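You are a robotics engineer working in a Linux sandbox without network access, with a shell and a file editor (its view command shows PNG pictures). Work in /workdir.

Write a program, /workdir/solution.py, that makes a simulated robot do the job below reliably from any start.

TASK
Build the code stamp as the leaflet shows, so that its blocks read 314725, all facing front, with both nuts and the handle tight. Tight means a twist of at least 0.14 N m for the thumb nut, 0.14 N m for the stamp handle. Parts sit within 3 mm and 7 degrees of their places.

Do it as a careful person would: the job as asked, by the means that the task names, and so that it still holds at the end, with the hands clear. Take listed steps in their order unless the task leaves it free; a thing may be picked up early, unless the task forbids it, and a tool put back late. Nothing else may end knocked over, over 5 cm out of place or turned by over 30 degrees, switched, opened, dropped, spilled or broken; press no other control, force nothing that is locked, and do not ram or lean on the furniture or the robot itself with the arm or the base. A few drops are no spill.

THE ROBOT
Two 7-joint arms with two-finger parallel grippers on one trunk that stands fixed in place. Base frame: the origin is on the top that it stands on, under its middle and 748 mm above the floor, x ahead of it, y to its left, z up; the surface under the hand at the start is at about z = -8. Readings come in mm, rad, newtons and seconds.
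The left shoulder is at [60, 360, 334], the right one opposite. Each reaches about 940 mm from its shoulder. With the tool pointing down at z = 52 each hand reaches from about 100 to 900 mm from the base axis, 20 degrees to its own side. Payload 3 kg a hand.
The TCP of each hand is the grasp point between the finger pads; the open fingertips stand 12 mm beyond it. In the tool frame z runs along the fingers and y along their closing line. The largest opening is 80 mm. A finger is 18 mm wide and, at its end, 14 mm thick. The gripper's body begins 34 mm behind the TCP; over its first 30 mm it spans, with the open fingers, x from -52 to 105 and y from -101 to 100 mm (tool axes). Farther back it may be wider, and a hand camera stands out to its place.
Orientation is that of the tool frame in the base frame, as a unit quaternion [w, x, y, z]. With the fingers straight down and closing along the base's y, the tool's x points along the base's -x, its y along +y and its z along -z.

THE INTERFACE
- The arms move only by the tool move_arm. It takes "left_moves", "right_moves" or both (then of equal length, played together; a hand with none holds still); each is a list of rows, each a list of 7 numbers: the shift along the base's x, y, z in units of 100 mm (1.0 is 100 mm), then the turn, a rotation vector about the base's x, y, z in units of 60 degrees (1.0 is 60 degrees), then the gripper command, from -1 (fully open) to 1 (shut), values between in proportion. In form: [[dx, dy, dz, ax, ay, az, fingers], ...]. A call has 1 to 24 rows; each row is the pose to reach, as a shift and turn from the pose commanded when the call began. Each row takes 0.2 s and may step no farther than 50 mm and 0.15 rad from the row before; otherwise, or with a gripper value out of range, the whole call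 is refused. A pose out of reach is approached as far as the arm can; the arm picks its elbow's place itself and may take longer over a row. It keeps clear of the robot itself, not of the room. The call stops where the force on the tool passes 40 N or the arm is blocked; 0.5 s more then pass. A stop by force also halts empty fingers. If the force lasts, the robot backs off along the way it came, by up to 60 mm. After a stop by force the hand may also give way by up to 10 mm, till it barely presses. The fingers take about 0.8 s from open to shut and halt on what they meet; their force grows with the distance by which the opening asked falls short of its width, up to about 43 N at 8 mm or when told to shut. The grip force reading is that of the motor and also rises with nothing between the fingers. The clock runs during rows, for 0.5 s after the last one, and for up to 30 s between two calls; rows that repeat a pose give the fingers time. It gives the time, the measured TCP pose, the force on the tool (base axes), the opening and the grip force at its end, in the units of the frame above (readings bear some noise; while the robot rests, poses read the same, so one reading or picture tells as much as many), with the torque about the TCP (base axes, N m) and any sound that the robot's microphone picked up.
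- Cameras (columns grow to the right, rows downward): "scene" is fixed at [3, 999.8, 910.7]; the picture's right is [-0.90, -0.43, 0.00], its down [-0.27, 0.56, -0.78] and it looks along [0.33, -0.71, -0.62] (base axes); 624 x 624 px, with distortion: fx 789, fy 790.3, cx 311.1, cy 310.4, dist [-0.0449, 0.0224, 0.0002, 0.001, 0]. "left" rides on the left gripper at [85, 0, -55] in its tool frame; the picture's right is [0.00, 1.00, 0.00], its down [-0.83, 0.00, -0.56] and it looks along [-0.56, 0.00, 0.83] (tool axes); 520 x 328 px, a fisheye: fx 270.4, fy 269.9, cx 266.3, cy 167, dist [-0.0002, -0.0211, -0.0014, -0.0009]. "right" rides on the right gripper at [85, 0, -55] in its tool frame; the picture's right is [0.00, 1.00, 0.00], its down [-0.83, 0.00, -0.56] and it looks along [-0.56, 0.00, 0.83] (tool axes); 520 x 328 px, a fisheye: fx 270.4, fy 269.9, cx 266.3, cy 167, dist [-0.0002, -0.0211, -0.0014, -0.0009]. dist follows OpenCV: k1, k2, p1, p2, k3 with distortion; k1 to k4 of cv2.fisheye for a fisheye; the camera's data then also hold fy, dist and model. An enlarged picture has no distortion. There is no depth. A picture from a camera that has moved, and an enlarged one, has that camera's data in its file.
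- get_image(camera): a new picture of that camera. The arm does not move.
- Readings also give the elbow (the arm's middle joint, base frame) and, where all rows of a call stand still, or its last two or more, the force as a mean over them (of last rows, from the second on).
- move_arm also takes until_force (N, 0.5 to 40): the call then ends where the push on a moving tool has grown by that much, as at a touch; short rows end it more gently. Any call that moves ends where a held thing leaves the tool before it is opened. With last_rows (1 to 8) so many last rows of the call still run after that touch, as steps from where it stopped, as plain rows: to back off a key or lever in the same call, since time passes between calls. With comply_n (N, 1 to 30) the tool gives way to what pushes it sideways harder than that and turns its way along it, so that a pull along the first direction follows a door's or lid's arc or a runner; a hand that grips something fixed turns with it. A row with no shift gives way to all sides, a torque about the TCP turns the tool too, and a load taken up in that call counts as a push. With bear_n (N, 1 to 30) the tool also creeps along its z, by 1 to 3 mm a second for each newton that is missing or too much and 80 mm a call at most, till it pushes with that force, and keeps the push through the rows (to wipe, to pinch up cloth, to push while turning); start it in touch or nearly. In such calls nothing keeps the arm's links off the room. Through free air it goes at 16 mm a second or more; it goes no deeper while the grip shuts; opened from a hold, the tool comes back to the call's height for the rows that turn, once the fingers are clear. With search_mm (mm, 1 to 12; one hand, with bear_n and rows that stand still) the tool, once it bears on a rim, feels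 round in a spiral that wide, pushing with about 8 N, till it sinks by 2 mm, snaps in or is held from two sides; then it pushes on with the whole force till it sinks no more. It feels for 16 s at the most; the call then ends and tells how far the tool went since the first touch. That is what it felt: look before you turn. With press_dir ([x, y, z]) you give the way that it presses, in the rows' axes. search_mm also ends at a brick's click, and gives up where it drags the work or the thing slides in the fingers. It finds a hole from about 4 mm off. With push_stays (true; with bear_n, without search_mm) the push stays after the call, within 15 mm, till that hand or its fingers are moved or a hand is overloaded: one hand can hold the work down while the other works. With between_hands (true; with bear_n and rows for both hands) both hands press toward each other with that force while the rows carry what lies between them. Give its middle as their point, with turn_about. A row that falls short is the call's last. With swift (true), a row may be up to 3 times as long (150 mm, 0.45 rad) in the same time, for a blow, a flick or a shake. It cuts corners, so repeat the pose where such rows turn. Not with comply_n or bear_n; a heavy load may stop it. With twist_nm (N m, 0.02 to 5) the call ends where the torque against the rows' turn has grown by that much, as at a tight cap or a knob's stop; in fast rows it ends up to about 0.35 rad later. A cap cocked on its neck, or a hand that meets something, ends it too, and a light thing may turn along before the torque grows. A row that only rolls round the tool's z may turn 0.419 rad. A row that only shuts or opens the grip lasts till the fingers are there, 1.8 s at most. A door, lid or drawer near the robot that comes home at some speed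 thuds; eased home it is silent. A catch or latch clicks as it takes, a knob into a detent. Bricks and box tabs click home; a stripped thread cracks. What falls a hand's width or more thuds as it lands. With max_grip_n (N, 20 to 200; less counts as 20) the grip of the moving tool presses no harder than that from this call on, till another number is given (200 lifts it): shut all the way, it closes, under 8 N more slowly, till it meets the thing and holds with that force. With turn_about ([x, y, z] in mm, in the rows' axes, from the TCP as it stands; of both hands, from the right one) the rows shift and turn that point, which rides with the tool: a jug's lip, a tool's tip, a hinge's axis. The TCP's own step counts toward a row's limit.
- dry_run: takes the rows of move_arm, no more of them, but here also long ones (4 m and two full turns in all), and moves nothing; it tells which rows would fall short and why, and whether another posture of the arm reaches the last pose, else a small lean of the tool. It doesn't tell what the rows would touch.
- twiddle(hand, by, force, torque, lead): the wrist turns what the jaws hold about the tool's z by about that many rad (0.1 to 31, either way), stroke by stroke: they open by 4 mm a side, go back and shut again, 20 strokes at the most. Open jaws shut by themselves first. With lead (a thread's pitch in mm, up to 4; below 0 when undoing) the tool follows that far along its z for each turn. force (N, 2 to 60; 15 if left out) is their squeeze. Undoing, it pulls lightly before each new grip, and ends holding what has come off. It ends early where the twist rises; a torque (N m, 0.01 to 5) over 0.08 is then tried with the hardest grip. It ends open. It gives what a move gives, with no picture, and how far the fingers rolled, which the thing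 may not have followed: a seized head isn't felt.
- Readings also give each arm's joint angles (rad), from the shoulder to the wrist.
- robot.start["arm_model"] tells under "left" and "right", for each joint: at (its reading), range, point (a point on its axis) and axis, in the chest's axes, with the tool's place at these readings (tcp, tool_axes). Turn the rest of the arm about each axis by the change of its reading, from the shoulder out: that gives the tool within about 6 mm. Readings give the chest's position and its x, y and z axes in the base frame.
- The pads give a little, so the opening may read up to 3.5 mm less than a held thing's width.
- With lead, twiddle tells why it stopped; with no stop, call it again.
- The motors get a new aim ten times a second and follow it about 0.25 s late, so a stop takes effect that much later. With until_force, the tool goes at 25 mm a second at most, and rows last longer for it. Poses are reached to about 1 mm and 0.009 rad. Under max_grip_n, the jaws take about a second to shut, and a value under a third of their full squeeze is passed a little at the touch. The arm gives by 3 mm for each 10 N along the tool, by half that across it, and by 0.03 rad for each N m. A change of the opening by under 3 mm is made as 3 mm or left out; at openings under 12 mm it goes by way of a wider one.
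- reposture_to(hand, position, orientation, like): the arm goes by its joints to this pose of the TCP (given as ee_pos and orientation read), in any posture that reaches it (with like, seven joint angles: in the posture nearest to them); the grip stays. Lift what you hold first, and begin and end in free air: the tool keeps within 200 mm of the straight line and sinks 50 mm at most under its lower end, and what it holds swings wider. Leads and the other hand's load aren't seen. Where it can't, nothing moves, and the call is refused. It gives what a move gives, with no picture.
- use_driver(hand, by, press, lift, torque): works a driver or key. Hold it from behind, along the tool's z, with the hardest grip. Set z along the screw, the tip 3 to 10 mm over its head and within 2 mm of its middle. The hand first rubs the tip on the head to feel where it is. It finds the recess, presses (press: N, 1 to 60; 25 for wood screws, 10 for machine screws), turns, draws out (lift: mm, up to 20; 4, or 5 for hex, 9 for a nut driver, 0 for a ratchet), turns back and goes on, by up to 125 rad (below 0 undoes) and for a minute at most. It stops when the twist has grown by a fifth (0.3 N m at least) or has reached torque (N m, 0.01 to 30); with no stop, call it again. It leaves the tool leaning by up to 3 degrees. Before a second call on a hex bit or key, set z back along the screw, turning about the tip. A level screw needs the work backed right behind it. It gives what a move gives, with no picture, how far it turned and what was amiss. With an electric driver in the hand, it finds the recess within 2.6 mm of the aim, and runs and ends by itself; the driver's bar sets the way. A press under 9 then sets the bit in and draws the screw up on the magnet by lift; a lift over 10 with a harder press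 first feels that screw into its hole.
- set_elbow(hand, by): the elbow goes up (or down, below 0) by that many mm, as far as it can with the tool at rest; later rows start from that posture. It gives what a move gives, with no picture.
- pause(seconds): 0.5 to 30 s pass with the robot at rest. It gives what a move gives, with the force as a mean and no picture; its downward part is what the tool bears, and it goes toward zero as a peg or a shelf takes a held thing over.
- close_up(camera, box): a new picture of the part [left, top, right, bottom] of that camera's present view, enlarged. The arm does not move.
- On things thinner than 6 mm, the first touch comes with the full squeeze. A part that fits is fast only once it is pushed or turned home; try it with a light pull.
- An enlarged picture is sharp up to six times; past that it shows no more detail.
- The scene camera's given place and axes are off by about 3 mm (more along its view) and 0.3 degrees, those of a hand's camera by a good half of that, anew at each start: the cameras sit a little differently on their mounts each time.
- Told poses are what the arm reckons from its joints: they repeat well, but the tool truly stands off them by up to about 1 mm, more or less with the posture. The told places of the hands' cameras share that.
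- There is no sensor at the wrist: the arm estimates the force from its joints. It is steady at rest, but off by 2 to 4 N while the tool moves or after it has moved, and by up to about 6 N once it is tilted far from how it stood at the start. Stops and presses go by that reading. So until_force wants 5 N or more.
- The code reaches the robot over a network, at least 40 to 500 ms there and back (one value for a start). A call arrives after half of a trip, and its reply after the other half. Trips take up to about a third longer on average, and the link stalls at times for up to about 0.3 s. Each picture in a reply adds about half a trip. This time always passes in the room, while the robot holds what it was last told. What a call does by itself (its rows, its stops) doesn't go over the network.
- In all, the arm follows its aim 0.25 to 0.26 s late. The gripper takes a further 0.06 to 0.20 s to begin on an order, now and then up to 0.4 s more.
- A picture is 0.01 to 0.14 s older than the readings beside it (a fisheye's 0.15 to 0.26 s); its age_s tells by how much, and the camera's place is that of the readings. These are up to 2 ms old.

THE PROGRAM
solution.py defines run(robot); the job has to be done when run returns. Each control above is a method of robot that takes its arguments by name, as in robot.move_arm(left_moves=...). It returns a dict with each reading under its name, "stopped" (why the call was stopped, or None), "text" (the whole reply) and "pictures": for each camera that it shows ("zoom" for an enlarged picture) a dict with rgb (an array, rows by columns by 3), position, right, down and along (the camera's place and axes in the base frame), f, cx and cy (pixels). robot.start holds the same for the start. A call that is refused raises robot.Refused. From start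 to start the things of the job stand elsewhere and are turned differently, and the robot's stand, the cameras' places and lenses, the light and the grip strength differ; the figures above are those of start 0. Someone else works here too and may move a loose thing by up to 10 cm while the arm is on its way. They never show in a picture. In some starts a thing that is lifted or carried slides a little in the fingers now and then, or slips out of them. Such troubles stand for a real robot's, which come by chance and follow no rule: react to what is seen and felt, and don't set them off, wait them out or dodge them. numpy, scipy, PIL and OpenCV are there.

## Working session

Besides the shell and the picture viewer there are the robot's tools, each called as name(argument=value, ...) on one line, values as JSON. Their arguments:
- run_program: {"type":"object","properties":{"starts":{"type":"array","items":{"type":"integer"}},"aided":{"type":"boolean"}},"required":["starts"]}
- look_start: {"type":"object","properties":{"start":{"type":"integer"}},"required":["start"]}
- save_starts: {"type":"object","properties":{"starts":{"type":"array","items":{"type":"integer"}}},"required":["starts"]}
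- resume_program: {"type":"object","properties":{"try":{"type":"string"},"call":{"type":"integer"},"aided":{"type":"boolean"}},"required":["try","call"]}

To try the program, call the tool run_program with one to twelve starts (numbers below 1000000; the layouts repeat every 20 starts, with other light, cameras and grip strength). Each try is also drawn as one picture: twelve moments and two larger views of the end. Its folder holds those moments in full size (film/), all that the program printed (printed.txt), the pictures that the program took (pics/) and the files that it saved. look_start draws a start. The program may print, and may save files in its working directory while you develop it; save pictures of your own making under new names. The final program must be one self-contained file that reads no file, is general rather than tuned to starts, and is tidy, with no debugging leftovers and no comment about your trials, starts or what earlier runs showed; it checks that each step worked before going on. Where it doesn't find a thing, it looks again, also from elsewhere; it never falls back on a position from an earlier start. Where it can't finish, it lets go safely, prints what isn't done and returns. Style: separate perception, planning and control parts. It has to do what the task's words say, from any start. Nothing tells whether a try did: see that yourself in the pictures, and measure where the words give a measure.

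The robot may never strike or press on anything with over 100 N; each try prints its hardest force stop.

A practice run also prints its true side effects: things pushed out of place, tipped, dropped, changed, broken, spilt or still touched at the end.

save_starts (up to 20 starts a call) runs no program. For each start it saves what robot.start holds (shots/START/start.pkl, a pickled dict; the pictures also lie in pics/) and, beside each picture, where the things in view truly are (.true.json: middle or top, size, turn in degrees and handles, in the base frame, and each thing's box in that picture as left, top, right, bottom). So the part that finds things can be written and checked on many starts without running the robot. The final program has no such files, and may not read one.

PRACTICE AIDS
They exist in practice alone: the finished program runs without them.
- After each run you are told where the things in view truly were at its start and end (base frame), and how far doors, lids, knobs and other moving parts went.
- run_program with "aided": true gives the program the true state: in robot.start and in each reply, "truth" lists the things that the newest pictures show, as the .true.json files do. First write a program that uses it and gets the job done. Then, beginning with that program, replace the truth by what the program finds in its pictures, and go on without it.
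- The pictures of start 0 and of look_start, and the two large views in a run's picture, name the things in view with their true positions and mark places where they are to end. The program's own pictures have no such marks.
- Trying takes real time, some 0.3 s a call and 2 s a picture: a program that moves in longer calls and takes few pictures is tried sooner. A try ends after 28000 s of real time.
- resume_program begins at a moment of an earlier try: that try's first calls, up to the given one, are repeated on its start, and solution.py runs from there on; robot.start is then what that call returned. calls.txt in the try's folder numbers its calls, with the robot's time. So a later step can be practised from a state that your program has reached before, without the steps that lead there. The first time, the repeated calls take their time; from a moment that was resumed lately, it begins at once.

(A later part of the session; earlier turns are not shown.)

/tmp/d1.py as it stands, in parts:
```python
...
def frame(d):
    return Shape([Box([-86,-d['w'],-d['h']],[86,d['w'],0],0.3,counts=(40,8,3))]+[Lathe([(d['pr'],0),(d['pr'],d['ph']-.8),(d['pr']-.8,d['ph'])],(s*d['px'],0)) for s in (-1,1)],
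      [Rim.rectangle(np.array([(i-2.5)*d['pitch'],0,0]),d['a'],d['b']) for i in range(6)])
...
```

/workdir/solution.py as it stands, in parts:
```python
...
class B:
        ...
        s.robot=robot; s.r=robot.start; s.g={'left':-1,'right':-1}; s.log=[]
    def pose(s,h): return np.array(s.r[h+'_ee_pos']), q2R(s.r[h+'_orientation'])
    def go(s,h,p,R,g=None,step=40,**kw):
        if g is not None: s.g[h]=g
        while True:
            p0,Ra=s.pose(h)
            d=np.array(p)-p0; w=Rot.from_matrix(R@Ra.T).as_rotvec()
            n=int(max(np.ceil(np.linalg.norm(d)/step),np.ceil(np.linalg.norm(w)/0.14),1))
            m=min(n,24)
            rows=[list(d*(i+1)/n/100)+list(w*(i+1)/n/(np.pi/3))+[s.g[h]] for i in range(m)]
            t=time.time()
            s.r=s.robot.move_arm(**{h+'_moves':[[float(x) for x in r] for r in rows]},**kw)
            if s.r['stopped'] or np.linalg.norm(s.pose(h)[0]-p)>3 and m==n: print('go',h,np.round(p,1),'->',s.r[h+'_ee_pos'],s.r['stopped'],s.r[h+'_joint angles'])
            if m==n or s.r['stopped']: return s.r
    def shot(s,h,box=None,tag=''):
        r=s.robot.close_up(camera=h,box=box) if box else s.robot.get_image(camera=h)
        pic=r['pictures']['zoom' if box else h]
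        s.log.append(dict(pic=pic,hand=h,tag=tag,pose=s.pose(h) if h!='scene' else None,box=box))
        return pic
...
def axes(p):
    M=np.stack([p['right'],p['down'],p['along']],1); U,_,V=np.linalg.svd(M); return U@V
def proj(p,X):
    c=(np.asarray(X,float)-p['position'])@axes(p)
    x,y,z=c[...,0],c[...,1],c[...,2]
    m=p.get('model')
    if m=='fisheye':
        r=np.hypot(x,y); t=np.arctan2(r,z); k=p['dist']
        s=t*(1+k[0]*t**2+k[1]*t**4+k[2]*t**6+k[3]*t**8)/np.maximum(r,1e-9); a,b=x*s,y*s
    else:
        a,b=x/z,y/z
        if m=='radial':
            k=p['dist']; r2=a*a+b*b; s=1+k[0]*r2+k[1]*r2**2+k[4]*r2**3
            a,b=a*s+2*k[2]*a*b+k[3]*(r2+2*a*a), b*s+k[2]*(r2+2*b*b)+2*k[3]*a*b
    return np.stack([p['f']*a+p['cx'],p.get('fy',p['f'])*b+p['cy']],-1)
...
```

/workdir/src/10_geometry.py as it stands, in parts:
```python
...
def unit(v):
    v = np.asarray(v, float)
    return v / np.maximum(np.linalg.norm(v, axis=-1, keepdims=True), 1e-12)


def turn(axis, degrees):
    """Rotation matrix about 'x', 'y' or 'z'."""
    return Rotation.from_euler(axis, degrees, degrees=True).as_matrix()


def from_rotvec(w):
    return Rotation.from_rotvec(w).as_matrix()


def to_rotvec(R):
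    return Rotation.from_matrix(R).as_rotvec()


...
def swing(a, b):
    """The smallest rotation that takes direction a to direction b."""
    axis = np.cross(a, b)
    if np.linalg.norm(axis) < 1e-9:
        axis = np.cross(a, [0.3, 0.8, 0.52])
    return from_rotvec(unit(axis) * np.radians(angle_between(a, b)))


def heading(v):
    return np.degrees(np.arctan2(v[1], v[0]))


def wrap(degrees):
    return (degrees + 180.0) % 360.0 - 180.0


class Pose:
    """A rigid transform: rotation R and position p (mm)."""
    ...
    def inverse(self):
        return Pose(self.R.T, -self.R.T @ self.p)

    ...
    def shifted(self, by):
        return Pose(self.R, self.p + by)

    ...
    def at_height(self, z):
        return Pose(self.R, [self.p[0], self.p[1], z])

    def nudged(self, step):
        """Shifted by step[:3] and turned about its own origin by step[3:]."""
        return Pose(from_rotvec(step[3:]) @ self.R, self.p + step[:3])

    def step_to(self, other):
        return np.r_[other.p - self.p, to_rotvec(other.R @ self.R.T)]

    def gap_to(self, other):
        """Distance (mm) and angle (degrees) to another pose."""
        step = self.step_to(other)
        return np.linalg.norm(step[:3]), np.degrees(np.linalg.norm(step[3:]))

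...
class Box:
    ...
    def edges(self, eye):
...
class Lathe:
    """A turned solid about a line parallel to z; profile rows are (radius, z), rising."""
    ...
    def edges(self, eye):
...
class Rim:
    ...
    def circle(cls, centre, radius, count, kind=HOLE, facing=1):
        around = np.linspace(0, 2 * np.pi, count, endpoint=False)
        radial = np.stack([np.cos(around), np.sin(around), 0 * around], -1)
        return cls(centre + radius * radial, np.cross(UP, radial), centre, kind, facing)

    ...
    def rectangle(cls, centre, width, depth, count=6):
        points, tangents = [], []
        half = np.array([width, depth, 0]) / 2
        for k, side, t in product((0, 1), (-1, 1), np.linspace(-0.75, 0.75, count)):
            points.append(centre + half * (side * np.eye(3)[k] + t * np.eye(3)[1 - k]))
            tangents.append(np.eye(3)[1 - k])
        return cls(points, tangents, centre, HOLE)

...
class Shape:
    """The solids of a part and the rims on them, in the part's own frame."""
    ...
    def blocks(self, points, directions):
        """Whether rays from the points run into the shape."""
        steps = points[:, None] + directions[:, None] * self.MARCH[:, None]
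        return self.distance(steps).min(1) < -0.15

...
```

View /tmp/a.png

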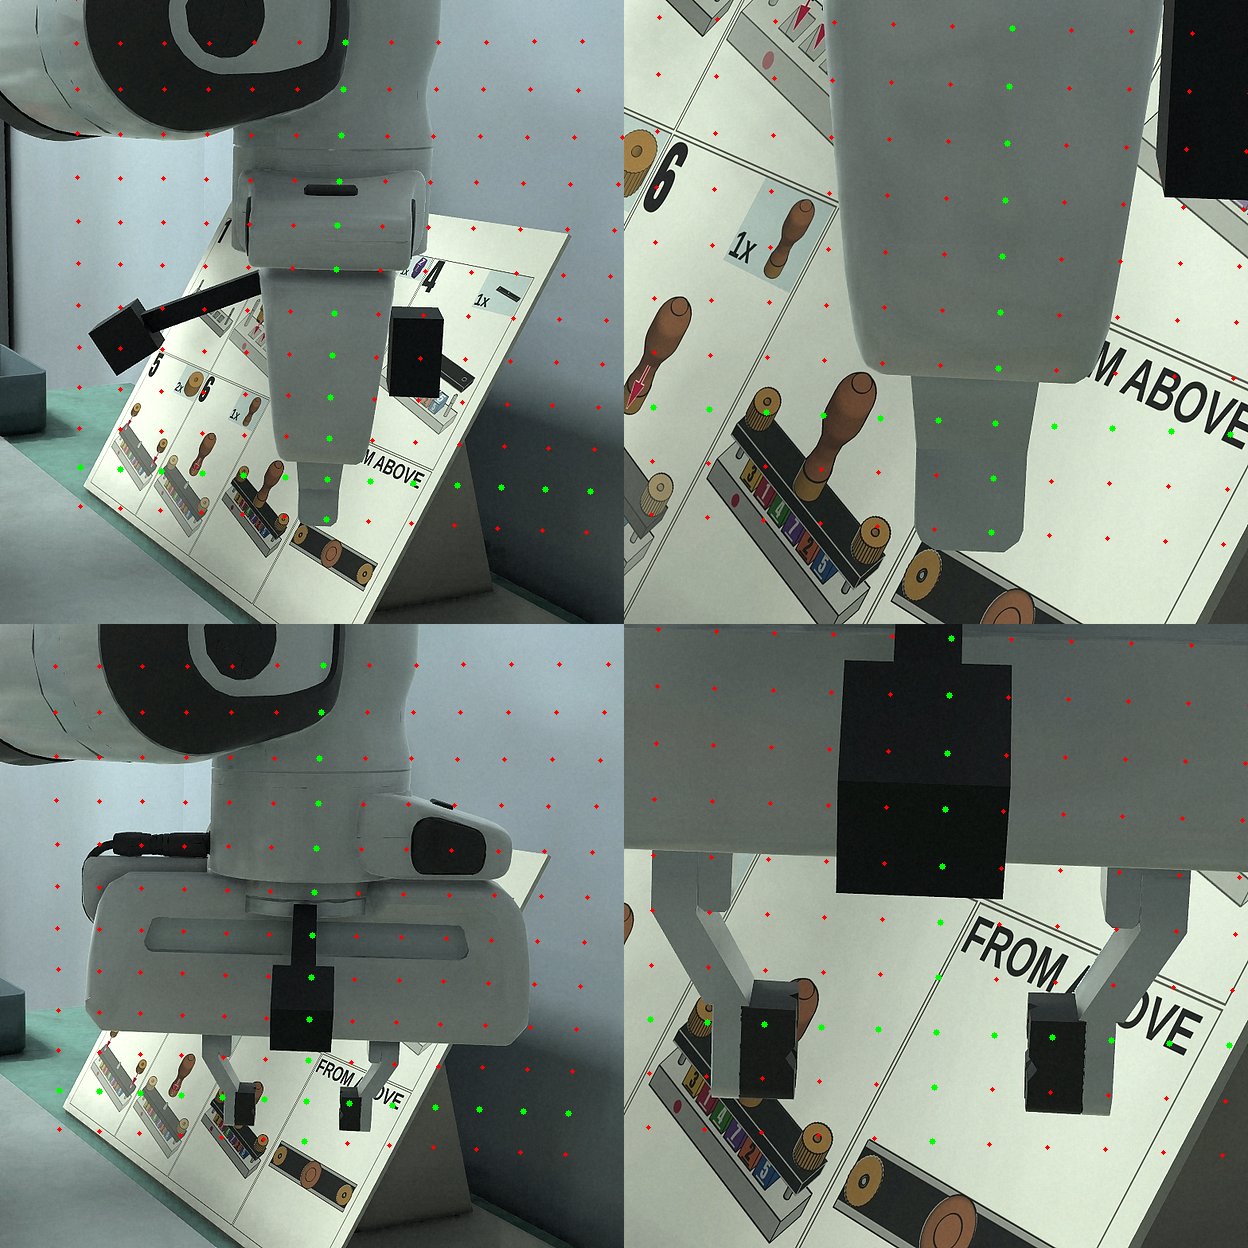

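```bash
cd /workdir
cat > src/00_header.py <<'E'
"""Builds the code stamp: six number blocks, the back plate, two thumb nuts and the handle.

The hand cameras are calibrated on the stamp frame. Every part is then found by its colour,
measured by fitting its model to edges, picked, measured again in the fingers, put in place
and checked. A part that has fallen over is stood up first.

Sections: geometry, models, perception, planning, control, the job. Lengths are in mm.
"""

from functools import cached_property
from itertools import product

import cv2
import numpy as np
from scipy.spatial.transform import Rotation

CODE = "314725"


E
cat > src/20_models.py <<'E'


# ----------------------------------------------------------------------------
# Models of the kit and of the gripper
# ----------------------------------------------------------------------------

# The frame's origin is the middle of its top face: x runs along the row, -y is the front.
BOARD_Z, TABLE_Z = -19.0, -31.0
POCKETS_X = (np.arange(6) - 2.5) * 20.0
POSTS_X = (-74.0, 74.0)
POST_TOP, PLATE_TOP, STUD_HEIGHT = 33.0, 23.0, 10.0

FRAME = Shape(
    [Box([-86, -18, -14], [86, 18, 0], 0.3, counts=(44, 10, 3))]
    + [Lathe([(2.8, 0), (2.8, 21), (3, 21.2), (3, 32.2), (2.2, POST_TOP)], (x, 0), 2.5) for x in POSTS_X],
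    [Rim.rectangle(np.array([x, 0, 0]), 15.0, 18.9) for x in POCKETS_X],
    unseen=[Box([min(68 * s, 95 * s), -27, BOARD_Z], [max(68 * s, 95 * s), 27, -4]) for s in (-1, 1)])

BLOCK = Shape(
    [Box([-8.5, -12, 1], [8.5, 12, 16], 0.8), Box([-7.1, -9.1, -13], [7.1, 9.1, 3], 0.6)],
    unseen=[Box([-5.5, -7.5, -16], [5.5, 7.5, -13])])

PLATE = Shape(
    [Box([-86, -14, -8], [86, 14, 0], 0.4, counts=(44, 10, 3)),
     Lathe([(4, 0), (4, STUD_HEIGHT - 0.8), (3.2, STUD_HEIGHT)], spacing=2.0)],
    [Rim.circle(np.array([x, 0, 0]), 3.9, 14, CREASE) for x in POSTS_X])

NUT = Shape(
    [Lathe([(12.8, -7.5), (12.8, 7.5)], spacing=1.0)],
    [Rim.circle(np.array([0, 0, 7.5 * s]), 3.3, 20, HOLE, s) for s in (-1, 1)])

HANDLE = Shape([Lathe([(11.5, 0), (11.5, 9), (12, 9.1), (11.8, 12), (9, 24), (9.5, 32), (15, 42),
                       (17.5, 48), (18, 52), (18, 58), (16.5, 64), (13, 68.5), (6, 71)])])

# The tool frame with the fingers straight down and the camera towards the robot.
DOWN = np.diag([-1.0, 1.0, -1.0])
FINGER_TIP = 12.0


def mirrored(low, high):
    """The box between two corners and its mirror image in y."""
    return [Box(low, high), Box([low[0], -high[1], low[2]], [high[0], -low[1], high[2]])]


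def pads(gap):
    return mirrored([-9, gap / 2, -6], [9, gap / 2 + 9.5, FINGER_TIP])


def fingers(gap):
    return (mirrored([-9, gap / 2, -6], [9, gap / 2 + 14, FINGER_TIP])
            + mirrored([-10, gap / 2 + 6, -16], [10, gap / 2 + 20, -6])
            + mirrored([-11, gap / 2 + 10, -34], [11, gap / 2 + 26, -16]))


HAND_BODY = [Box([-20, -102, -60], [20, 102, -34]), Box([-29, -102, -103], [29, 102, -60]),
             Box([-52, -22, -85], [-28, 22, -42]), Box([72, -15, -78], [107, 15, -40]),
             Box([-46, -92, -150], [46, 92, -103]), Box([-60, -60, -260], [60, 60, -150])]
E
cat > src/30_perception.py <<'E'


# ----------------------------------------------------------------------------
# Perception
# ----------------------------------------------------------------------------

def camera_pose(data):
    u, _, v = np.linalg.svd(np.stack([data["right"], data["down"], data["along"]], 1))
    return Pose(u @ v, data["position"])


def sample(image, pixels):
    """Bilinear samples of an image at an array of (column, row) places."""
    grid = pixels.reshape(len(pixels), -1, 2).astype(np.float32)
    values = cv2.remap(image, grid, None, cv2.INTER_LINEAR, borderMode=cv2.BORDER_REPLICATE)
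    return values.reshape(pixels.shape[:-1] + image.shape[2:])


class Picture:
    """An enlarged picture (a plain pinhole view) with the poses of its camera and hand."""

    def __init__(self, data, camera, tool, gap, white):
        self.rgb, self.f, self.centre = data["rgb"], data["f"], np.array([data["cx"], data["cy"]])
        self.camera, self.tool, self.gap, self.white = camera, tool, gap, white
        self.size = np.array(self.rgb.shape[1::-1])

    def project(self, points):
        local = self.camera.local(points)
        return self.f * local[..., :2] / np.maximum(local[..., 2:], 1.0) + self.centre

    def rays(self, pixels):
        flat = (np.asarray(pixels, float) - self.centre) / self.f
        return unit(np.concatenate([flat, np.ones_like(flat[..., :1])], -1) @ self.camera.R.T)

    def on_level(self, pixels, z):
        rays = self.rays(pixels)
        return self.camera.p + rays * ((z - self.camera.p[2]) / rays[..., 2:])

    def scale_at(self, point):
        """Pixels per mm near a point."""
        return self.f / max(self.camera.local(point)[2], 1.0)

    def contains(self, pixels, margin=0):
        return np.all((pixels >= margin) & (pixels <= self.size - 1 - margin), axis=-1)

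    @cached_property
    def colour(self):
        """The smoothed picture with the camera's colour cast taken out."""
        return cv2.GaussianBlur(self.rgb.astype(np.float32) / np.float32(self.white), (0, 0), 0.9)

    @cached_property
    def grey(self):
        return self.colour.mean(-1)

    @cached_property
    def hsv(self):
        return cv2.cvtColor(cv2.GaussianBlur(self.colour, (0, 0), 0.8), cv2.COLOR_RGB2HSV)

    @cached_property
    def gripper(self):
        return self.tool, Shape(fingers(self.gap - 1.0))

    def flatten(self, image, plane, half_width, half_depth, scale):
        """The image as it lies on the plane z = 0 of a pose, with +y up; and where it is seen."""
        x = (np.arange(round(2 * half_width * scale)) + 0.5) / scale - half_width
        y = half_depth - (np.arange(round(2 * half_depth * scale)) + 0.5) / scale
        pixels = self.project(plane(np.stack([*np.meshgrid(x, y), np.zeros((len(y), len(x)))], -1)))
        blur = 0.4 * self.scale_at(plane.p) / scale
        if blur > 0.7:
            image = cv2.GaussianBlur(image, (0, 0), blur)
        return sample(image, pixels), self.contains(pixels)

    def silhouette(self, hulls, pose, shrink=1):
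        mask = np.zeros(self.size[::-1] // shrink, np.uint8)
        for hull in hulls:
            pixels = np.clip((self.project(pose(hull)) + 0.5) / shrink - 0.5, -4000, 4000)
            cv2.fillConvexPoly(mask, cv2.convexHull(np.int32(pixels * 16)), 1, shift=4)
        return mask


def find_edges(picture, shape, pose, paint, reach, hiders):
    """Searches across each edge of the model; gives the model's points, the directions of
    search, the pixels found, and how clear each find is (0 to 1)."""
    points, normals, kinds = shape.edges(pose.local(picture.camera.p))
    world = pose(points)
    pixels = picture.project(world)
    keep = picture.contains(pixels, 4)
    for place, hider in [picture.gripper, *hiders]:
        local = place.local(world + 0.8 * normals @ pose.R.T)
        sight = unit(place.local(picture.camera.p) - local)
        keep &= ~hider.blocks(local - sight, sight)
    points, normals, kinds, world, pixels = (a[keep] for a in (points, normals, kinds, world, pixels))
    if not len(points):
        return points, pixels, pixels, np.zeros(0)

    across = unit(picture.project(world + 0.1 * normals @ pose.R.T) - pixels)
    along = across[:, ::-1] * [1, -1]
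    radius = max(2.0, reach * picture.scale_at(pose.p))
    offsets = np.arange(-np.ceil(radius) - 3, np.ceil(radius) + 3.1, 0.5)
    grid = (pixels[:, None, None] + across[:, None, None] * offsets[:, None, None]
            + along[:, None, None] * np.arange(-2, 3)[:, None])
    colours = sample(picture.colour, grid).mean(2)
    change = (colours[:, 8:-4] - colours[:, 4:-8]) / np.sqrt(colours[:, 6:-6].mean(-1, keepdims=True).mean(1, keepdims=True) + 10)
    score = np.linalg.norm(change, axis=-1)
    score[kinds == HOLE] *= change[kinds == HOLE].mean(-1) > 0
    if paint is not None:
        painted = sample(paint(picture), grid).mean(2)
        leaves = np.clip(2 * (painted[:, :-12] - painted[:, 12:]), 0, 1)
        score[kinds == OUTLINE] *= leaves[kinds == OUTLINE]
    offsets = offsets[6:-6]
    best = np.clip((score * np.exp(-0.5 * (offsets / radius) ** 2)).argmax(1), 1, len(offsets) - 2)
    before, peak, after = (score[np.arange(len(best)), best + k] for k in (-1, 0, 1))
    shift = 0.25 * (before - after) / np.minimum(before - 2 * peak + after, -1e-6)
    found = pixels + across * (offsets[best] + np.clip(shift, -0.5, 0.5))[:, None]
    clear = np.clip((peak - 0.25) / 0.75, 0, 1) * (peak >= np.maximum(before, after))
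    return points, across, found, clear * np.where(kinds == CREASE, 0.5, 1.0)


def stiffness(shift, degrees, axes=np.eye(3)):
    """How firmly a pose is known, from its likely shifts and turns about the given axes."""
    spread = np.r_[np.broadcast_to(shift, 3), np.radians(np.broadcast_to(degrees, 3))]
    both = np.kron(np.eye(2), axes)
    return both @ np.diag(spread ** -2.0) @ both.T


def fit(shape, guess, pictures, prior, reach, paint=None, hiders=(), calibrate=False):
    """Fits a model to the edges in pictures, starting within `reach` mm of the truth.

    Gives the pose, the share of the model's edges that were found, and the correction to
    the camera's mount (none unless calibrate is set).
    """
    pose, mount = guess, Pose()
    cameras = [picture.camera for picture in pictures]
    priors = np.zeros((12, 12))
    priors[:6, :6] = prior
    priors[6:, 6:] = stiffness(2.0, 0.25) if calibrate else stiffness(1e-3, 1e-4)
    support = 0.0
    for span in [*np.geomspace(reach, 0.5, 7), 0.5]:
        slopes, misses, weights, tolerances = [], [], [], []
        for picture in pictures:
            points, across, found, clear = find_edges(picture, shape, pose, paint, span, hiders)
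            world = pose(points)
            local = picture.camera.local(world)
            scale = picture.scale_at(pose.p)
            pull = np.c_[across, -(across * local[:, :2]).sum(1) / local[:, 2]] * picture.f / local[:, 2:]
            pull_world = pull @ picture.camera.R.T
            slopes.append(np.c_[pull_world, np.cross(world - pose.p, pull_world), -pull, -np.cross(local, pull)])
            misses.append(((picture.project(world) - found) * across).sum(1))
            weights.append(clear * 0.25 / (0.3 + 0.06 * scale) ** 2)
            tolerances.append(np.full(len(points), max(0.5 * span * scale, 1.0)))
        slopes, misses, weights, tolerances = map(np.concatenate, (slopes, misses, weights, tolerances))
        if len(misses) < 12:
            return guess, 0.0, Pose()
        offset = np.r_[guess.step_to(pose), Pose().step_to(mount)]
        step = np.zeros(12)
        for _ in range(6):
            trust = weights / (1 + ((misses + slopes @ step) / tolerances) ** 2) ** 2
            step = -np.linalg.solve(slopes.T @ (slopes * trust[:, None]) + priors,
                                    slopes.T @ (trust * misses) + priors @ offset)
        pose = pose.nudged(step[:6])
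        support = np.mean((weights > 0) & (np.abs(misses + slopes @ step) < 1.3 * tolerances))
        if calibrate:
            mount = mount @ Pose().nudged(step[6:])
            for picture, camera in zip(pictures, cameras):
                picture.camera = camera @ mount
    return pose, support, mount


def best_match(image, template, angles):
    """The best place (row, column) and angle of a turned template in an image, and its score."""
    side = int(np.hypot(*template.shape)) | 1
    best = (-1.0, None, None)
    for angle in angles:
        warp = cv2.getRotationMatrix2D((np.array(template.shape[::-1]) - 1) / 2, angle, 1)
        warp[:, 2] += (side - np.array(template.shape[::-1])) / 2
        turned = cv2.warpAffine(template, warp, (side, side), borderMode=cv2.BORDER_REPLICATE)
        mask = cv2.warpAffine(np.ones_like(template), warp, (side, side))
        padded = cv2.copyMakeBorder(image, *[side // 2] * 4, cv2.BORDER_REFLECT)
        scores = cv2.matchTemplate(padded, turned, cv2.TM_CCOEFF_NORMED, mask=np.float32(mask > 0.9))
        scores[~(np.abs(scores) <= 1)] = 0
        place = np.unravel_index(scores.argmax(), scores.shape)
        best = max(best, (scores[place], place, angle), key=lambda match: match[0])
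    return best


def find_frame(picture, centre):
    """Looks for the row of six dark pockets round a place; gives the frame's pose or None."""
    half = 260
    image, seen = picture.flatten(np.log(picture.grey + 5), Pose(p=centre), half, half, 0.5)
    image[~seen] = np.median(image)
    image += np.random.default_rng(0).normal(0, 0.02, image.shape).astype(np.float32)
    template = np.ones((32, 150), np.float32)
    for x in POCKETS_X:
        template[7:25, int(68 + x):int(82 + x)] = 0
    template = cv2.resize(template, None, fx=0.5, fy=0.5, interpolation=cv2.INTER_AREA)
    score, (row, column), yaw = best_match(image, template, range(-180, 0, 3))
    if score < 0.45:
        return None
    middle = picture.project(centre + [2 * column + 1 - half, half - 2 * row - 1, 0])
    fits = [fit(FRAME, Pose(turn("z", yaw), picture.on_level(middle, centre[2] + dz)), [picture],
                stiffness(10, (0.3, 0.3, 3)), 4.0) for dz in (-12, 0, 12)]
    pose, support, _ = max(fits, key=lambda result: result[1])
    return pose if support > 0.5 else None


def board_white(picture, frame):
    """The colour cast of a picture, from the bare grey board behind the frame."""
    patch, seen = picture.flatten(picture.rgb, frame @ Pose(p=[0, 60, BOARD_Z]), 90, 50, 0.5)
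    colour = np.median(patch[seen], axis=0)
    return colour / colour.mean()
E
cat > src/50_control.py <<'E'


# ----------------------------------------------------------------------------
# Control
# ----------------------------------------------------------------------------

class Setback(Exception):
    """A step didn't work out; it may be tried again."""


class Link:
    """The robot and its newest readings."""

    def __init__(self, robot):
        self.robot, self.reading = robot, robot.start

    def call(self, control, **arguments):
        try:
            reply = getattr(self.robot, control)(**arguments)
        except self.robot.Refused as refusal:
            raise Setback(f"{control} was refused: {refusal}") from refusal
        if "left_ee_pos" in reply:
            self.reading = reply
        return reply


class Arm:
    """One arm with its gripper and camera. Keeps track of the pose last commanded."""

    def __init__(self, link, side):
        self.link, self.side = link, side
        start = link.robot.start
        self.shoulder = np.array(start["chest position"]) + start["arm_model"][side]["point"][0]
        self.lens = start["pictures"][side]
        self.mount = self.pose.inverse() @ camera_pose(self.lens)
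        self.correction, self.white = Pose(), np.ones(3)
        self.aim, self.aim_checks = self.pose, 3
        self.opening = 80.0

    def read(self, name):
        return np.array(self.link.reading[f"{self.side}_{name}"], float)

    @property
    def pose(self):
        w, x, y, z = self.read("orientation")
        return Pose(Rotation.from_quat([x, y, z, w]).as_matrix(), self.read("ee_pos"))

    @property
    def gap(self):
        return float(self.read("finger_gap"))

    @property
    def force(self):
        return self.read("ft_force")

    def rows(self, poses):
        steps = [self.aim.step_to(pose) / np.repeat([100, np.pi / 3], 3) for pose in poses]
        return {f"{self.side}_moves": [[*map(float, step), 1 - self.opening / 40] for step in steps]}

    def lose_aim(self):
        self.aim, self.aim_checks = self.pose, 0

    def follow(self, poses, **options):
        """Goes through the poses, one row each; gives the reason for a stop, or None."""
        for first in range(0, len(poses), 20):
            batch = poses[first:first + 20]
            stopped = self.link.call("move_arm", **self.rows(batch), **options)["stopped"]
            distance, angle = batch[-1].gap_to(self.pose)
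            if stopped or "bear_n" in options or distance > 8 or angle > 3:
                self.lose_aim()
                return stopped or (None if "bear_n" in options else "fell short")
            self.aim = batch[-1]
            if not options:
                self.aim_checks += 1
                self.aim = self.aim.nudged(self.aim.step_to(self.pose) / min(self.aim_checks, 6))
        return None

    def move(self, *waypoints, step=40.0):
        """Moves through free air."""
        stopped = self.follow(paced([self.aim, *waypoints], step))
        if stopped:
            raise Setback(f"the {self.side} arm was stopped: {stopped}")

    def reaches(self, waypoints):
        reply = self.link.call("dry_run", **self.rows(waypoints))
        return "fall short" not in reply["text"]

    def set_opening(self, opening):
        self.opening = float(np.clip(opening, 0, 80))
        self.link.call("move_arm", **self.rows([self.aim]))

    def look(self, points):
        """An enlarged picture of the given points, taken at rest."""
        self.link.call("pause", seconds=0.5)
        local = (self.pose @ self.mount).local(points)
        radial = np.linalg.norm(local[:, :2], axis=1, keepdims=True)
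        pixels = self.lens["f"] * np.arctan2(radial, local[:, 2:]) * local[:, :2] / np.maximum(radial, 1e-6)
        pixels += [self.lens["cx"], self.lens["cy"]]
        size = np.array(self.lens["rgb"].shape[1::-1])
        low = np.clip(pixels.min(0), 0, size - 80)
        high = np.clip(pixels.max(0), low + 30, size)
        data = self.link.call("close_up", camera=self.side, box=[*map(int, low), *map(int, high)])
        data = data["pictures"]["zoom"]
        return Picture(data, camera_pose(data) @ self.correction, self.pose, self.gap, self.white)
E
cat > src/40_planning.py <<'E'


# ----------------------------------------------------------------------------
# Planning
# ----------------------------------------------------------------------------

def tool_axes(yaw, lean=0.0):
    """Fingers down, camera looking along `yaw`; a positive lean lifts the camera's side."""
    return turn("z", yaw) @ turn("y", lean) @ DOWN


def split_axes(R):
    """A tool orientation as its yaw and its lean (a rotation vector in the yawed axes)."""
    lean = swing(-UP, R[:, 2]) if R[2, 2] > -1 + 1e-10 else np.eye(3)
    yawed = lean.T @ R @ DOWN
    return heading(yawed[:, 0]), yawed.T @ to_rotvec(lean)


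def wrist_turn(arm, pose):
    """How far (degrees) a pose puts the last joint from the middle of its range."""
    azimuth = heading(pose([0, 0, -207]) - arm.shoulder)
    return wrap(split_axes(pose.R)[0] - azimuth + (45 if arm.side == "left" else -45))


def sweep(arm, start, end):
    """Waypoints from one pose to another: round the shoulder, and within the wrist's range."""
    ends = []
    for pose in (start, end):
        reach = pose.p - arm.shoulder
        yaw, lean = split_axes(pose.R)
        easy = heading(pose([0, 0, -207]) - arm.shoulder) + (-45 if arm.side == "left" else 45)
        ends.append([np.hypot(*reach[:2]), heading(reach), pose.p[2], easy + wrap(yaw - easy), *lean])
    ends = np.array(ends)
    count = 1 + int(max(start.gap_to(end)[0] / 70, start.gap_to(end)[1] / 30, np.ptp(ends[:, 3]) / 30))
    waypoints = []
    for radius, azimuth, z, yaw, *lean in np.linspace(*ends, count + 1)[1:]:
        place = arm.shoulder + turn("z", azimuth) @ [radius, 0, 0]
        waypoints.append(Pose(turn("z", yaw) @ from_rotvec(lean) @ DOWN, [place[0], place[1], z]))
    return waypoints


def paced(waypoints, step):
    """Rows along the waypoints, at most `step` mm apart, that start and end gently."""
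    moves = [a.step_to(b) for a, b in zip(waypoints[:-1], waypoints[1:])]
    lengths = [max(np.linalg.norm(m[:3]) / step, np.linalg.norm(m[3:]) / 0.135, 1e-6) for m in moves]
    marks = np.r_[0, np.cumsum(lengths)]
    speeds = np.r_[0.3, 0.7, np.ones(max(0, int(np.ceil(marks[-1] - 2)))), 0.7, 0.3]
    rows = []
    for done in np.cumsum(speeds) / speeds.sum() * marks[-1]:
        k = min(np.searchsorted(marks, done, "right") - 1, len(moves) - 1)
        rows.append(waypoints[k].nudged(moves[k] * (done - marks[k]) / lengths[k]))
    return rows
E
cat > dev/build.py <<'E'
import glob,sys
s=''.join(open(f).read() for f in sorted(glob.glob('/workdir/src/*.py')))
open('/workdir/dev/lib.py','w').write(s)
for f in sys.argv[1:]: s+='\n\n'+open(f).read()
open('/workdir/solution.py','w').write(s)
compile(s,'solution.py','exec')
print(len(s.splitlines()),'lines')
E
cat > dev/collect.py <<'E'
import pickle,time
def run(robot):
    link=Link(robot); L,R=Arm(link,'left'),Arm(link,'right'); log=[]; truth={}
    def keep(p,tag,arm):
        for t in link.reading.get('truth',[]): truth[(t['name'],tuple(t['centre']))]=t
        log.append(dict(tag=tag,side=arm.side,rgb=p.rgb,f=p.f,c=p.centre,cam=(p.camera.R,p.camera.p),tool=(p.tool.R,p.tool.p),gap=p.gap,white=p.white)); return p
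    def go(a,T):
        z=max(a.aim.p[2],T.p[2]); a.move(a.aim.at_height(z),*sweep(a,a.aim.at_height(z),T.at_height(z)),T)
    def park(a): go(a,Pose(tool_axes(0),[380,600 if a is L else -600,380]))
    park(L)
    R.move(R.aim.at_height(380)); go(R,Pose(tool_axes(0),[250,0,300]))
    c=np.array([300,0,25.]); p=keep(R.look(c+np.array([[-130,-230,0],[-130,230,0],[160,0,0]])),'over',R)
    t=time.time(); F=find_frame(p,c); print('frame',F.p.round(1),round(F.yaw,2),time.time()-t)
    for a,sg in ((R,1),(L,-1)):
        pics=[]
        for psi in (0,60,120,180):
            go(a,Pose(tool_axes(F.yaw+90+sg*psi),F([0,0,85])))
            pics.append(keep(a.look(np.vstack([F(FRAME.corners),a.pose([[0,55,-12],[0,-55,-12]])])),'cal',a))
        for q in pics:
            P,s,_=fit(FRAME,F,[q],stiffness(3,.3),5); print('  single',P.p.round(2),round(P.yaw,2),round(s,2))
        F,s,m=fit(FRAME,F,pics,stiffness(3,(.3,.3,1)),5,calibrate=True)
        a.correction=m; a.white=board_white(pics[0],F)
        print(a.side,F.p.round(2),Rotation.from_matrix(F.R).as_euler('xyz',degrees=True).round(2),round(s,2),'mount',(a.mount.R@m.p).round(2),np.degrees(a.mount.R@to_rotvec(m.R)).round(2),a.white.round(3))
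        for q in pics:
            P,s,_=fit(FRAME,F,[q],stiffness(3,.3),2); print('  after',(P.p-F.p).round(2),round(P.yaw-F.yaw,2),round(s,2))
        for u in (0,-230*sg):
            go(a,Pose(tool_axes(F.yaw+90),F([u,-55,215])))
            keep(a.look(F([[u+x,y,BOARD_Z] for x in (-150,150) for y in (-120,180)])),'survey',a)
        link.call('get_image',camera=a.side); keep(p,'dummy',a); log.pop()
        for (name,_),t in list(truth.items()):
            if ('block' in name and sg==1 and name.split()[1] not in('zero','six')) or (sg==-1 and name in('thumb nut','back plate','stamp handle')):
                C=np.array(t['centre']); rad=np.linalg.norm(t['size'])/2+8
                for psi in (90,40):
                    T=Pose(tool_axes(F.yaw+90+sg*psi),C+[0,0,75]); T=T.shifted(T.R[:,0]*15)
                    if not a.reaches([*sweep(a,a.aim,T.at_height(a.aim.p[2])),T]): print('no reach',name,psi); continue
                    go(a,T); keep(a.look(C+rad*0.6*np.array(list(product((-1,1),repeat=3)))),(name,t),a)
        a.move(a.aim.at_height(300)); park(a)
    pickle.dump((log,list(truth.values()),(F.R,F.p)),open('log.pkl','wb'))
E
python3 dev/build.py dev/collect.py
```

```text
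736 lines
```

run_program(starts=[1,2,5], aided=true)

```text
start 1: the program crashed; ended at 181 s after 124 calls; force stops 0; side effects: none; picture: runs/009_start1/film.png
truly, at the start (base frame, mm): number one block middle [402.0, 236.0, 28.0], turned -99.0 degrees; number two block middle [341.0, 297.0, 28.0], turned -99.0 degrees; number three block middle [385.0, 137.0, 28.0], turned -99.0 degrees; number four block middle [324.0, 198.0, 28.0], turned -99.0 degrees; number five block middle [410.0, 285.0, 28.0], turned -99.0 degrees; number seven block middle [316.0, 149.0, 28.0], turned -99.0 degrees; back plate middle [352.0, -242.0, 31.0], turned -99.0 degrees; thumb nut middle [275.0, -159.0, 19.0], turned -99.0 degrees; thumb nut middle [265.0, -218.0, 19.0], turned -99.0 degrees; stamp handle middle [301.0, -305.0, 28.0], turned 3.0 degrees; leaflet middle [636.0, -57.0, 132.0], turned -99.0 degrees; red t-shirt middle [510.0, 480.0, 36.0], its own corners (two of the hem, then the upper outer ends) [[444.0, 497.0, 5.0], [503.0, 481.0, 5.0], [529.0, 385.0, 7.0], [464.0, 551.0, 5.0]], the middle of its top edge [607.0, 440.0, 5.0], 19% lying open; number zero block middle [393.0, 187.0, 28.0], turned -99.0 degrees; returns basket middle [517.0, 470.0, 32.0], turned -99.0 degrees; number six block middle [333.0, 248.0, 28.0], turned -99.0 degrees; stamp kit board middle [370.0, -12.0, 14.0], turned -99.0 degrees
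truly, at the end (base frame, mm): number one block middle [402.0, 236.0, 28.0], turned -99.0 degrees; number two block middle [341.0, 297.0, 28.0], turned -99.0 degrees; number three block middle [385.0, 137.0, 28.0], turned -99.0 degrees; number four block middle [324.0, 198.0, 28.0], turned -99.0 degrees; number five block middle [410.0, 285.0, 28.0], turned -99.0 degrees; number seven block middle [316.0, 149.0, 28.0], turned -99.0 degrees; back plate middle [352.0, -242.0, 31.0], turned -99.0 degrees; thumb nut middle [275.0, -159.0, 19.0], turned -99.0 degrees; thumb nut middle [265.0, -218.0, 19.0], turned -99.0 degrees; stamp handle middle [301.0, -305.0, 28.0], turned 3.0 degrees; stamp frame middle [341.0, -7.0, 40.0], turned -99.0 degrees; stamp kit board middle [370.0, -12.0, 14.0], turned -99.0 degrees; leaflet middle [636.0, -57.0, 132.0], turned -99.0 degrees
frame [344.3  -5.1  25.6] -99.42 1.1845321655273438
  single [343.94  -7.23  26.27] -99.35 0.78
  single [342.36  -4.48  26.59] -99.29 0.83
  single [344.41  -5.4   26.32] -99.75 0.33
  single [346.35  -8.88  26.74] -99.67 0.34
right [340.86  -7.26  26.03] [ 0.000e+00 -3.000e-02 -9.927e+01] 0.78 mount [ 2.51  0.39 -0.11] [0.39 0.24 0.  ] [1.017 1.017 0.967]
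  after [-0.09 -0.04  0.04] -0.02 0.77
  after [-0.02  0.04  0.26] 0.01 0.83
  after [ 0.01  0.02 -0.04] -0.03 0.8
  after [-0.01 -0.09  0.01] -0.0 0.82
  single [340.79  -6.24  31.02] -99.73 0.78
  single [341.94  -7.18  31.06] -99.75 0.83
  single [341.22  -8.74  31.07] -99.72 0.84
  single [339.93  -9.04  30.99] -99.6 0.75
left [340.35  -7.61  29.77] [ 4.000e-02  8.000e-02 -9.971e+01] 0.76 mount [ 0.19 -1.5   1.27] [ 0.02  0.01 -0.03] [0.992 1.016 0.992]
  after [-0.02 -0.1  -0.03] -0.01 0.77
  after [ 0.1   0.09 -0.  ] -0.02 0.82
  after [-0.15 -0.01  0.02] 0.02 0.82
  after [ 0.03 -0.   -0.07] 0.08 0.74
no reach stamp handle 90
no reach stamp handle 40
Traceback (most recent call last):
  File "solution.py", line 735, in run
    a.move(a.aim.at_height(300)); park(a)
    ~~~~~~^^^^^^^^^^^^^^^^^^^^^^
  File "solution.py", line 674, in move
    raise Setback(f"the {self.side} arm was stopped: {stopped}")
<run_path>.Setback: the left arm was stopped: fell short

start 2: the program crashed; ended at 154 s after 94 calls; force stops 0; side effects: none; picture: runs/009_start2/film.png
truly, at the start (base frame, mm): number one block middle [335.0, 179.0, 18.0], turned -92.0 degrees; number two block middle [268.0, 232.0, 18.0], turned -92.0 degrees; number three block middle [331.0, 79.0, 18.0], turned -92.0 degrees; number four block middle [263.0, 132.0, 18.0], turned -92.0 degrees; number five block middle [337.0, 229.0, 18.0], turned -92.0 degrees; number seven block middle [261.0, 82.0, 18.0], turned -92.0 degrees; back plate middle [345.0, -302.0, 22.0], turned -92.0 degrees; thumb nut middle [258.0, -228.0, 10.0], turned -92.0 degrees; stamp handle middle [252.0, -363.0, 38.0], turned -92.0 degrees; number zero block middle [333.0, 129.0, 18.0], turned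 -92.0 degrees; red t-shirt middle [413.0, 434.0, 27.0], its own corners (two of the hem, then the upper outer ends) [[345.0, 444.0, -5.0], [406.0, 435.0, -4.0], [443.0, 343.0, -3.0], [358.0, 499.0, -5.0]], the middle of its top edge [514.0, 406.0, -4.0], 19% lying open; leaflet middle [604.0, -83.0, 123.0], turned -92.0 degrees; returns basket middle [421.0, 426.0, 23.0], turned -92.0 degrees; number six block middle [265.0, 182.0, 18.0], turned -92.0 degrees; stamp kit board middle [335.0, -71.0, 4.0], turned -92.0 degrees; stamp frame middle [305.0, -70.0, 31.0], turned -92.0 degrees
truly, at the end (base frame, mm): number one block middle [335.0, 179.0, 18.0], turned -92.0 degrees; number two block middle [268.0, 232.0, 18.0], turned -92.0 degrees; number three block middle [331.0, 79.0, 18.0], turned -92.0 degrees; number four block middle [263.0, 132.0, 18.0], turned -92.0 degrees; number five block middle [337.0, 229.0, 18.0], turned -92.0 degrees; number seven block middle [261.0, 82.0, 18.0], turned -92.0 degrees; back plate middle [345.0, -302.0, 22.0], turned -92.0 degrees; thumb nut middle [258.0, -228.0, 10.0], turned -92.0 degrees; thumb nut middle [270.0, -308.0, 10.0], turned 93.0 degrees; stamp handle middle [252.0, -363.0, 38.0], turned -92.0 degrees; stamp frame middle [305.0, -70.0, 31.0], turned -92.0 degrees; stamp kit board middle [335.0, -71.0, 4.0], turned -92.0 degrees; leaflet middle [604.0, -83.0, 123.0], turned -92.0 degrees; number zero block middle [333.0, 129.0, 18.0], turned -92.0 degrees
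frame [304.2 -70.   17.2] -92.28 1.1844422817230225
  single [303.51 -70.16  18.07] -92.28 0.88
  single [304.36 -71.21  18.01] -92.2 0.84
  single [305.88 -71.31  17.91] -92.18 0.83
  single [306.17 -70.01  17.97] -92.18 0.8
right [304.93 -70.11  17.78] [ 8.000e-02 -8.000e-02 -9.217e+01] 0.79 mount [-1.32  0.3   0.27] [ 0.06 -0.01 -0.01] [1.016 1.004 0.981]
  after [-0.07  0.08  0.04] -0.07 0.86
  after [-0.01  0.15  0.  ] -0.01 0.83
  after [ 0.19 -0.1  -0.08] 0.02 0.81
  after [-0.12 -0.01 -0.09] 0.04 0.79
  single [309.89 -67.58  16.14] -92.3 0.79
  single [309.26 -73.02  16.1 ] -92.32 0.83
  single [304.19 -75.38  15.83] -92.29 0.82
  single [299.67 -72.16  16.13] -92.2 0.8
left [304.76 -69.84  16.59] [-1.000e-02  4.000e-02 -9.235e+01] 0.79 mount [ 4.91 -2.45 -0.56] [-0.01  0.03  0.03] [0.967 1.016 1.016]
  after [ 0.05 -0.    0.04] -0.02 0.8
  after [-0.05  0.05 -0.  ] -0.01 0.82
  after [-0.05  0.   -0.22] 0.0 0.83
  after [-0.04 -0.04 -0.02] 0.05 0.82
Traceback (most recent call last):
  File "solution.py", line 725, in run
    go(a,Pose(tool_axes(F.yaw+90),F([u,-55,215])))
    ~~^^^^^^^^^^^^^^^^^^^^^^^^^^^^^^^^^^^^^^^^^^^^
  File "solution.py", line 706, in go
    z=max(a.aim.p[2],T.p[2]); a.move(a.aim.at_height(z),*sweep(a,a.aim.at_height(z),T.at_height(z)),T)
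                              ~~~~~~^^^^^^^^^^^^^^^^^^^^^^^^^^^^^^^^^^^^^^^^^^^^^^^^^^^^^^^^^^^^^^^^^^
  File "solution.py", line 674, in move
    raise Setback(f"the {self.side} arm was stopped: {stopped}")
<run_path>.Setback: the left arm was stopped: fell short

start 5: the program ran to its end; ended at 199 s after 129 calls; force stops 0; side effects: none; picture: runs/009_start5/film.png
truly, at the start (base frame, mm): number one block middle [303.0, 259.0, 27.0], turned -79.0 degrees; number two block middle [225.0, 295.0, 27.0], turned -79.0 degrees; number three block middle [322.0, 161.0, 27.0], turned -79.0 degrees; number four block middle [244.0, 197.0, 27.0], turned -79.0 degrees; number five block middle [311.0, 291.0, 27.0], turned 96.0 degrees; number seven block middle [253.0, 148.0, 27.0], turned -79.0 degrees; back plate middle [423.0, -207.0, 31.0], turned -79.0 degrees; thumb nut middle [321.0, -155.0, 19.0], turned -79.0 degrees; thumb nut middle [332.0, -214.0, 19.0], turned -79.0 degrees; stamp handle middle [346.0, -287.0, 47.0], turned -79.0 degrees; leaflet middle [614.0, 108.0, 132.0], turned -79.0 degrees; number zero block middle [313.0, 210.0, 27.0], turned -79.0 degrees
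truly, at the end (base frame, mm): number one block middle [303.0, 259.0, 27.0], turned -79.0 degrees; number two block middle [225.0, 295.0, 27.0], turned -79.0 degrees; number three block middle [322.0, 161.0, 27.0], turned -79.0 degrees; number four block middle [244.0, 197.0, 27.0], turned -79.0 degrees; number five block middle [311.0, 291.0, 27.0], turned 96.0 degrees; number seven block middle [253.0, 148.0, 27.0], turned -79.0 degrees; back plate middle [423.0, -207.0, 31.0], turned -79.0 degrees; thumb nut middle [321.0, -155.0, 19.0], turned -79.0 degrees; thumb nut middle [332.0, -214.0, 19.0], turned -79.0 degrees; stamp handle middle [346.0, -287.0, 47.0], turned -79.0 degrees; red t-shirt middle [320.0, 526.0, 36.0], its own corners (two of the hem, then the upper outer ends) [[252.0, 519.0, 5.0], [314.0, 524.0, 5.0], [370.0, 443.0, 6.0], [252.0, 576.0, 4.0]], the middle of its top edge [425.0, 522.0, 5.0], 19% lying open; returns basket middle [330.0, 519.0, 32.0], turned -79.0 degrees
frame [331.5   8.7  29.8] -79.15 1.2689757347106934
  single [330.76   9.84  30.42] -79.18 0.77
  single [330.47  11.04  30.54] -79.23 0.76
  single [329.66  11.36  30.77] -79.19 0.79
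  single [328.86  11.12  30.5 ] -79.04 0.69
right [329.72  10.47  30.35] [-3.000e-02 -3.000e-02 -7.924e+01] 0.72 mount [ 0.35 -0.09 -0.21] [-0.28  0.2   0.  ] [0.939 1.053 1.008]
  after [ 0.07 -0.14  0.02] 0.0 0.75
  after [-0.09 -0.02  0.1 ] 0.0 0.74
  after [ 0.02 -0.13  0.29] 0.03 0.77
  after [ 0.03  0.21 -0.05] 0.15 0.71
no reach number two block 40
  single [328.79   7.49  33.56] -79.19 0.77
  single [327.93  10.78  33.79] -79.26 0.77
  single [329.96  12.94  33.28] -79.18 0.73
  single [333.17  12.25  33.58] -79.09 0.74
left [330.99   9.91  32.9 ] [ 1.000e-01 -1.000e-02 -7.922e+01] 0.74 mount [-2.58  1.13  0.7 ] [-0.29 -0.01 -0.02] [0.928 1.046 1.026]
  after [ 0.02 -0.11 -0.05] 0.02 0.77
  after [0.04 0.11 0.2 ] -0.03 0.78
  after [-0.13 -0.03 -0.29] 0.04 0.74
  after [-0.01  0.    0.02] 0.08 0.71
```

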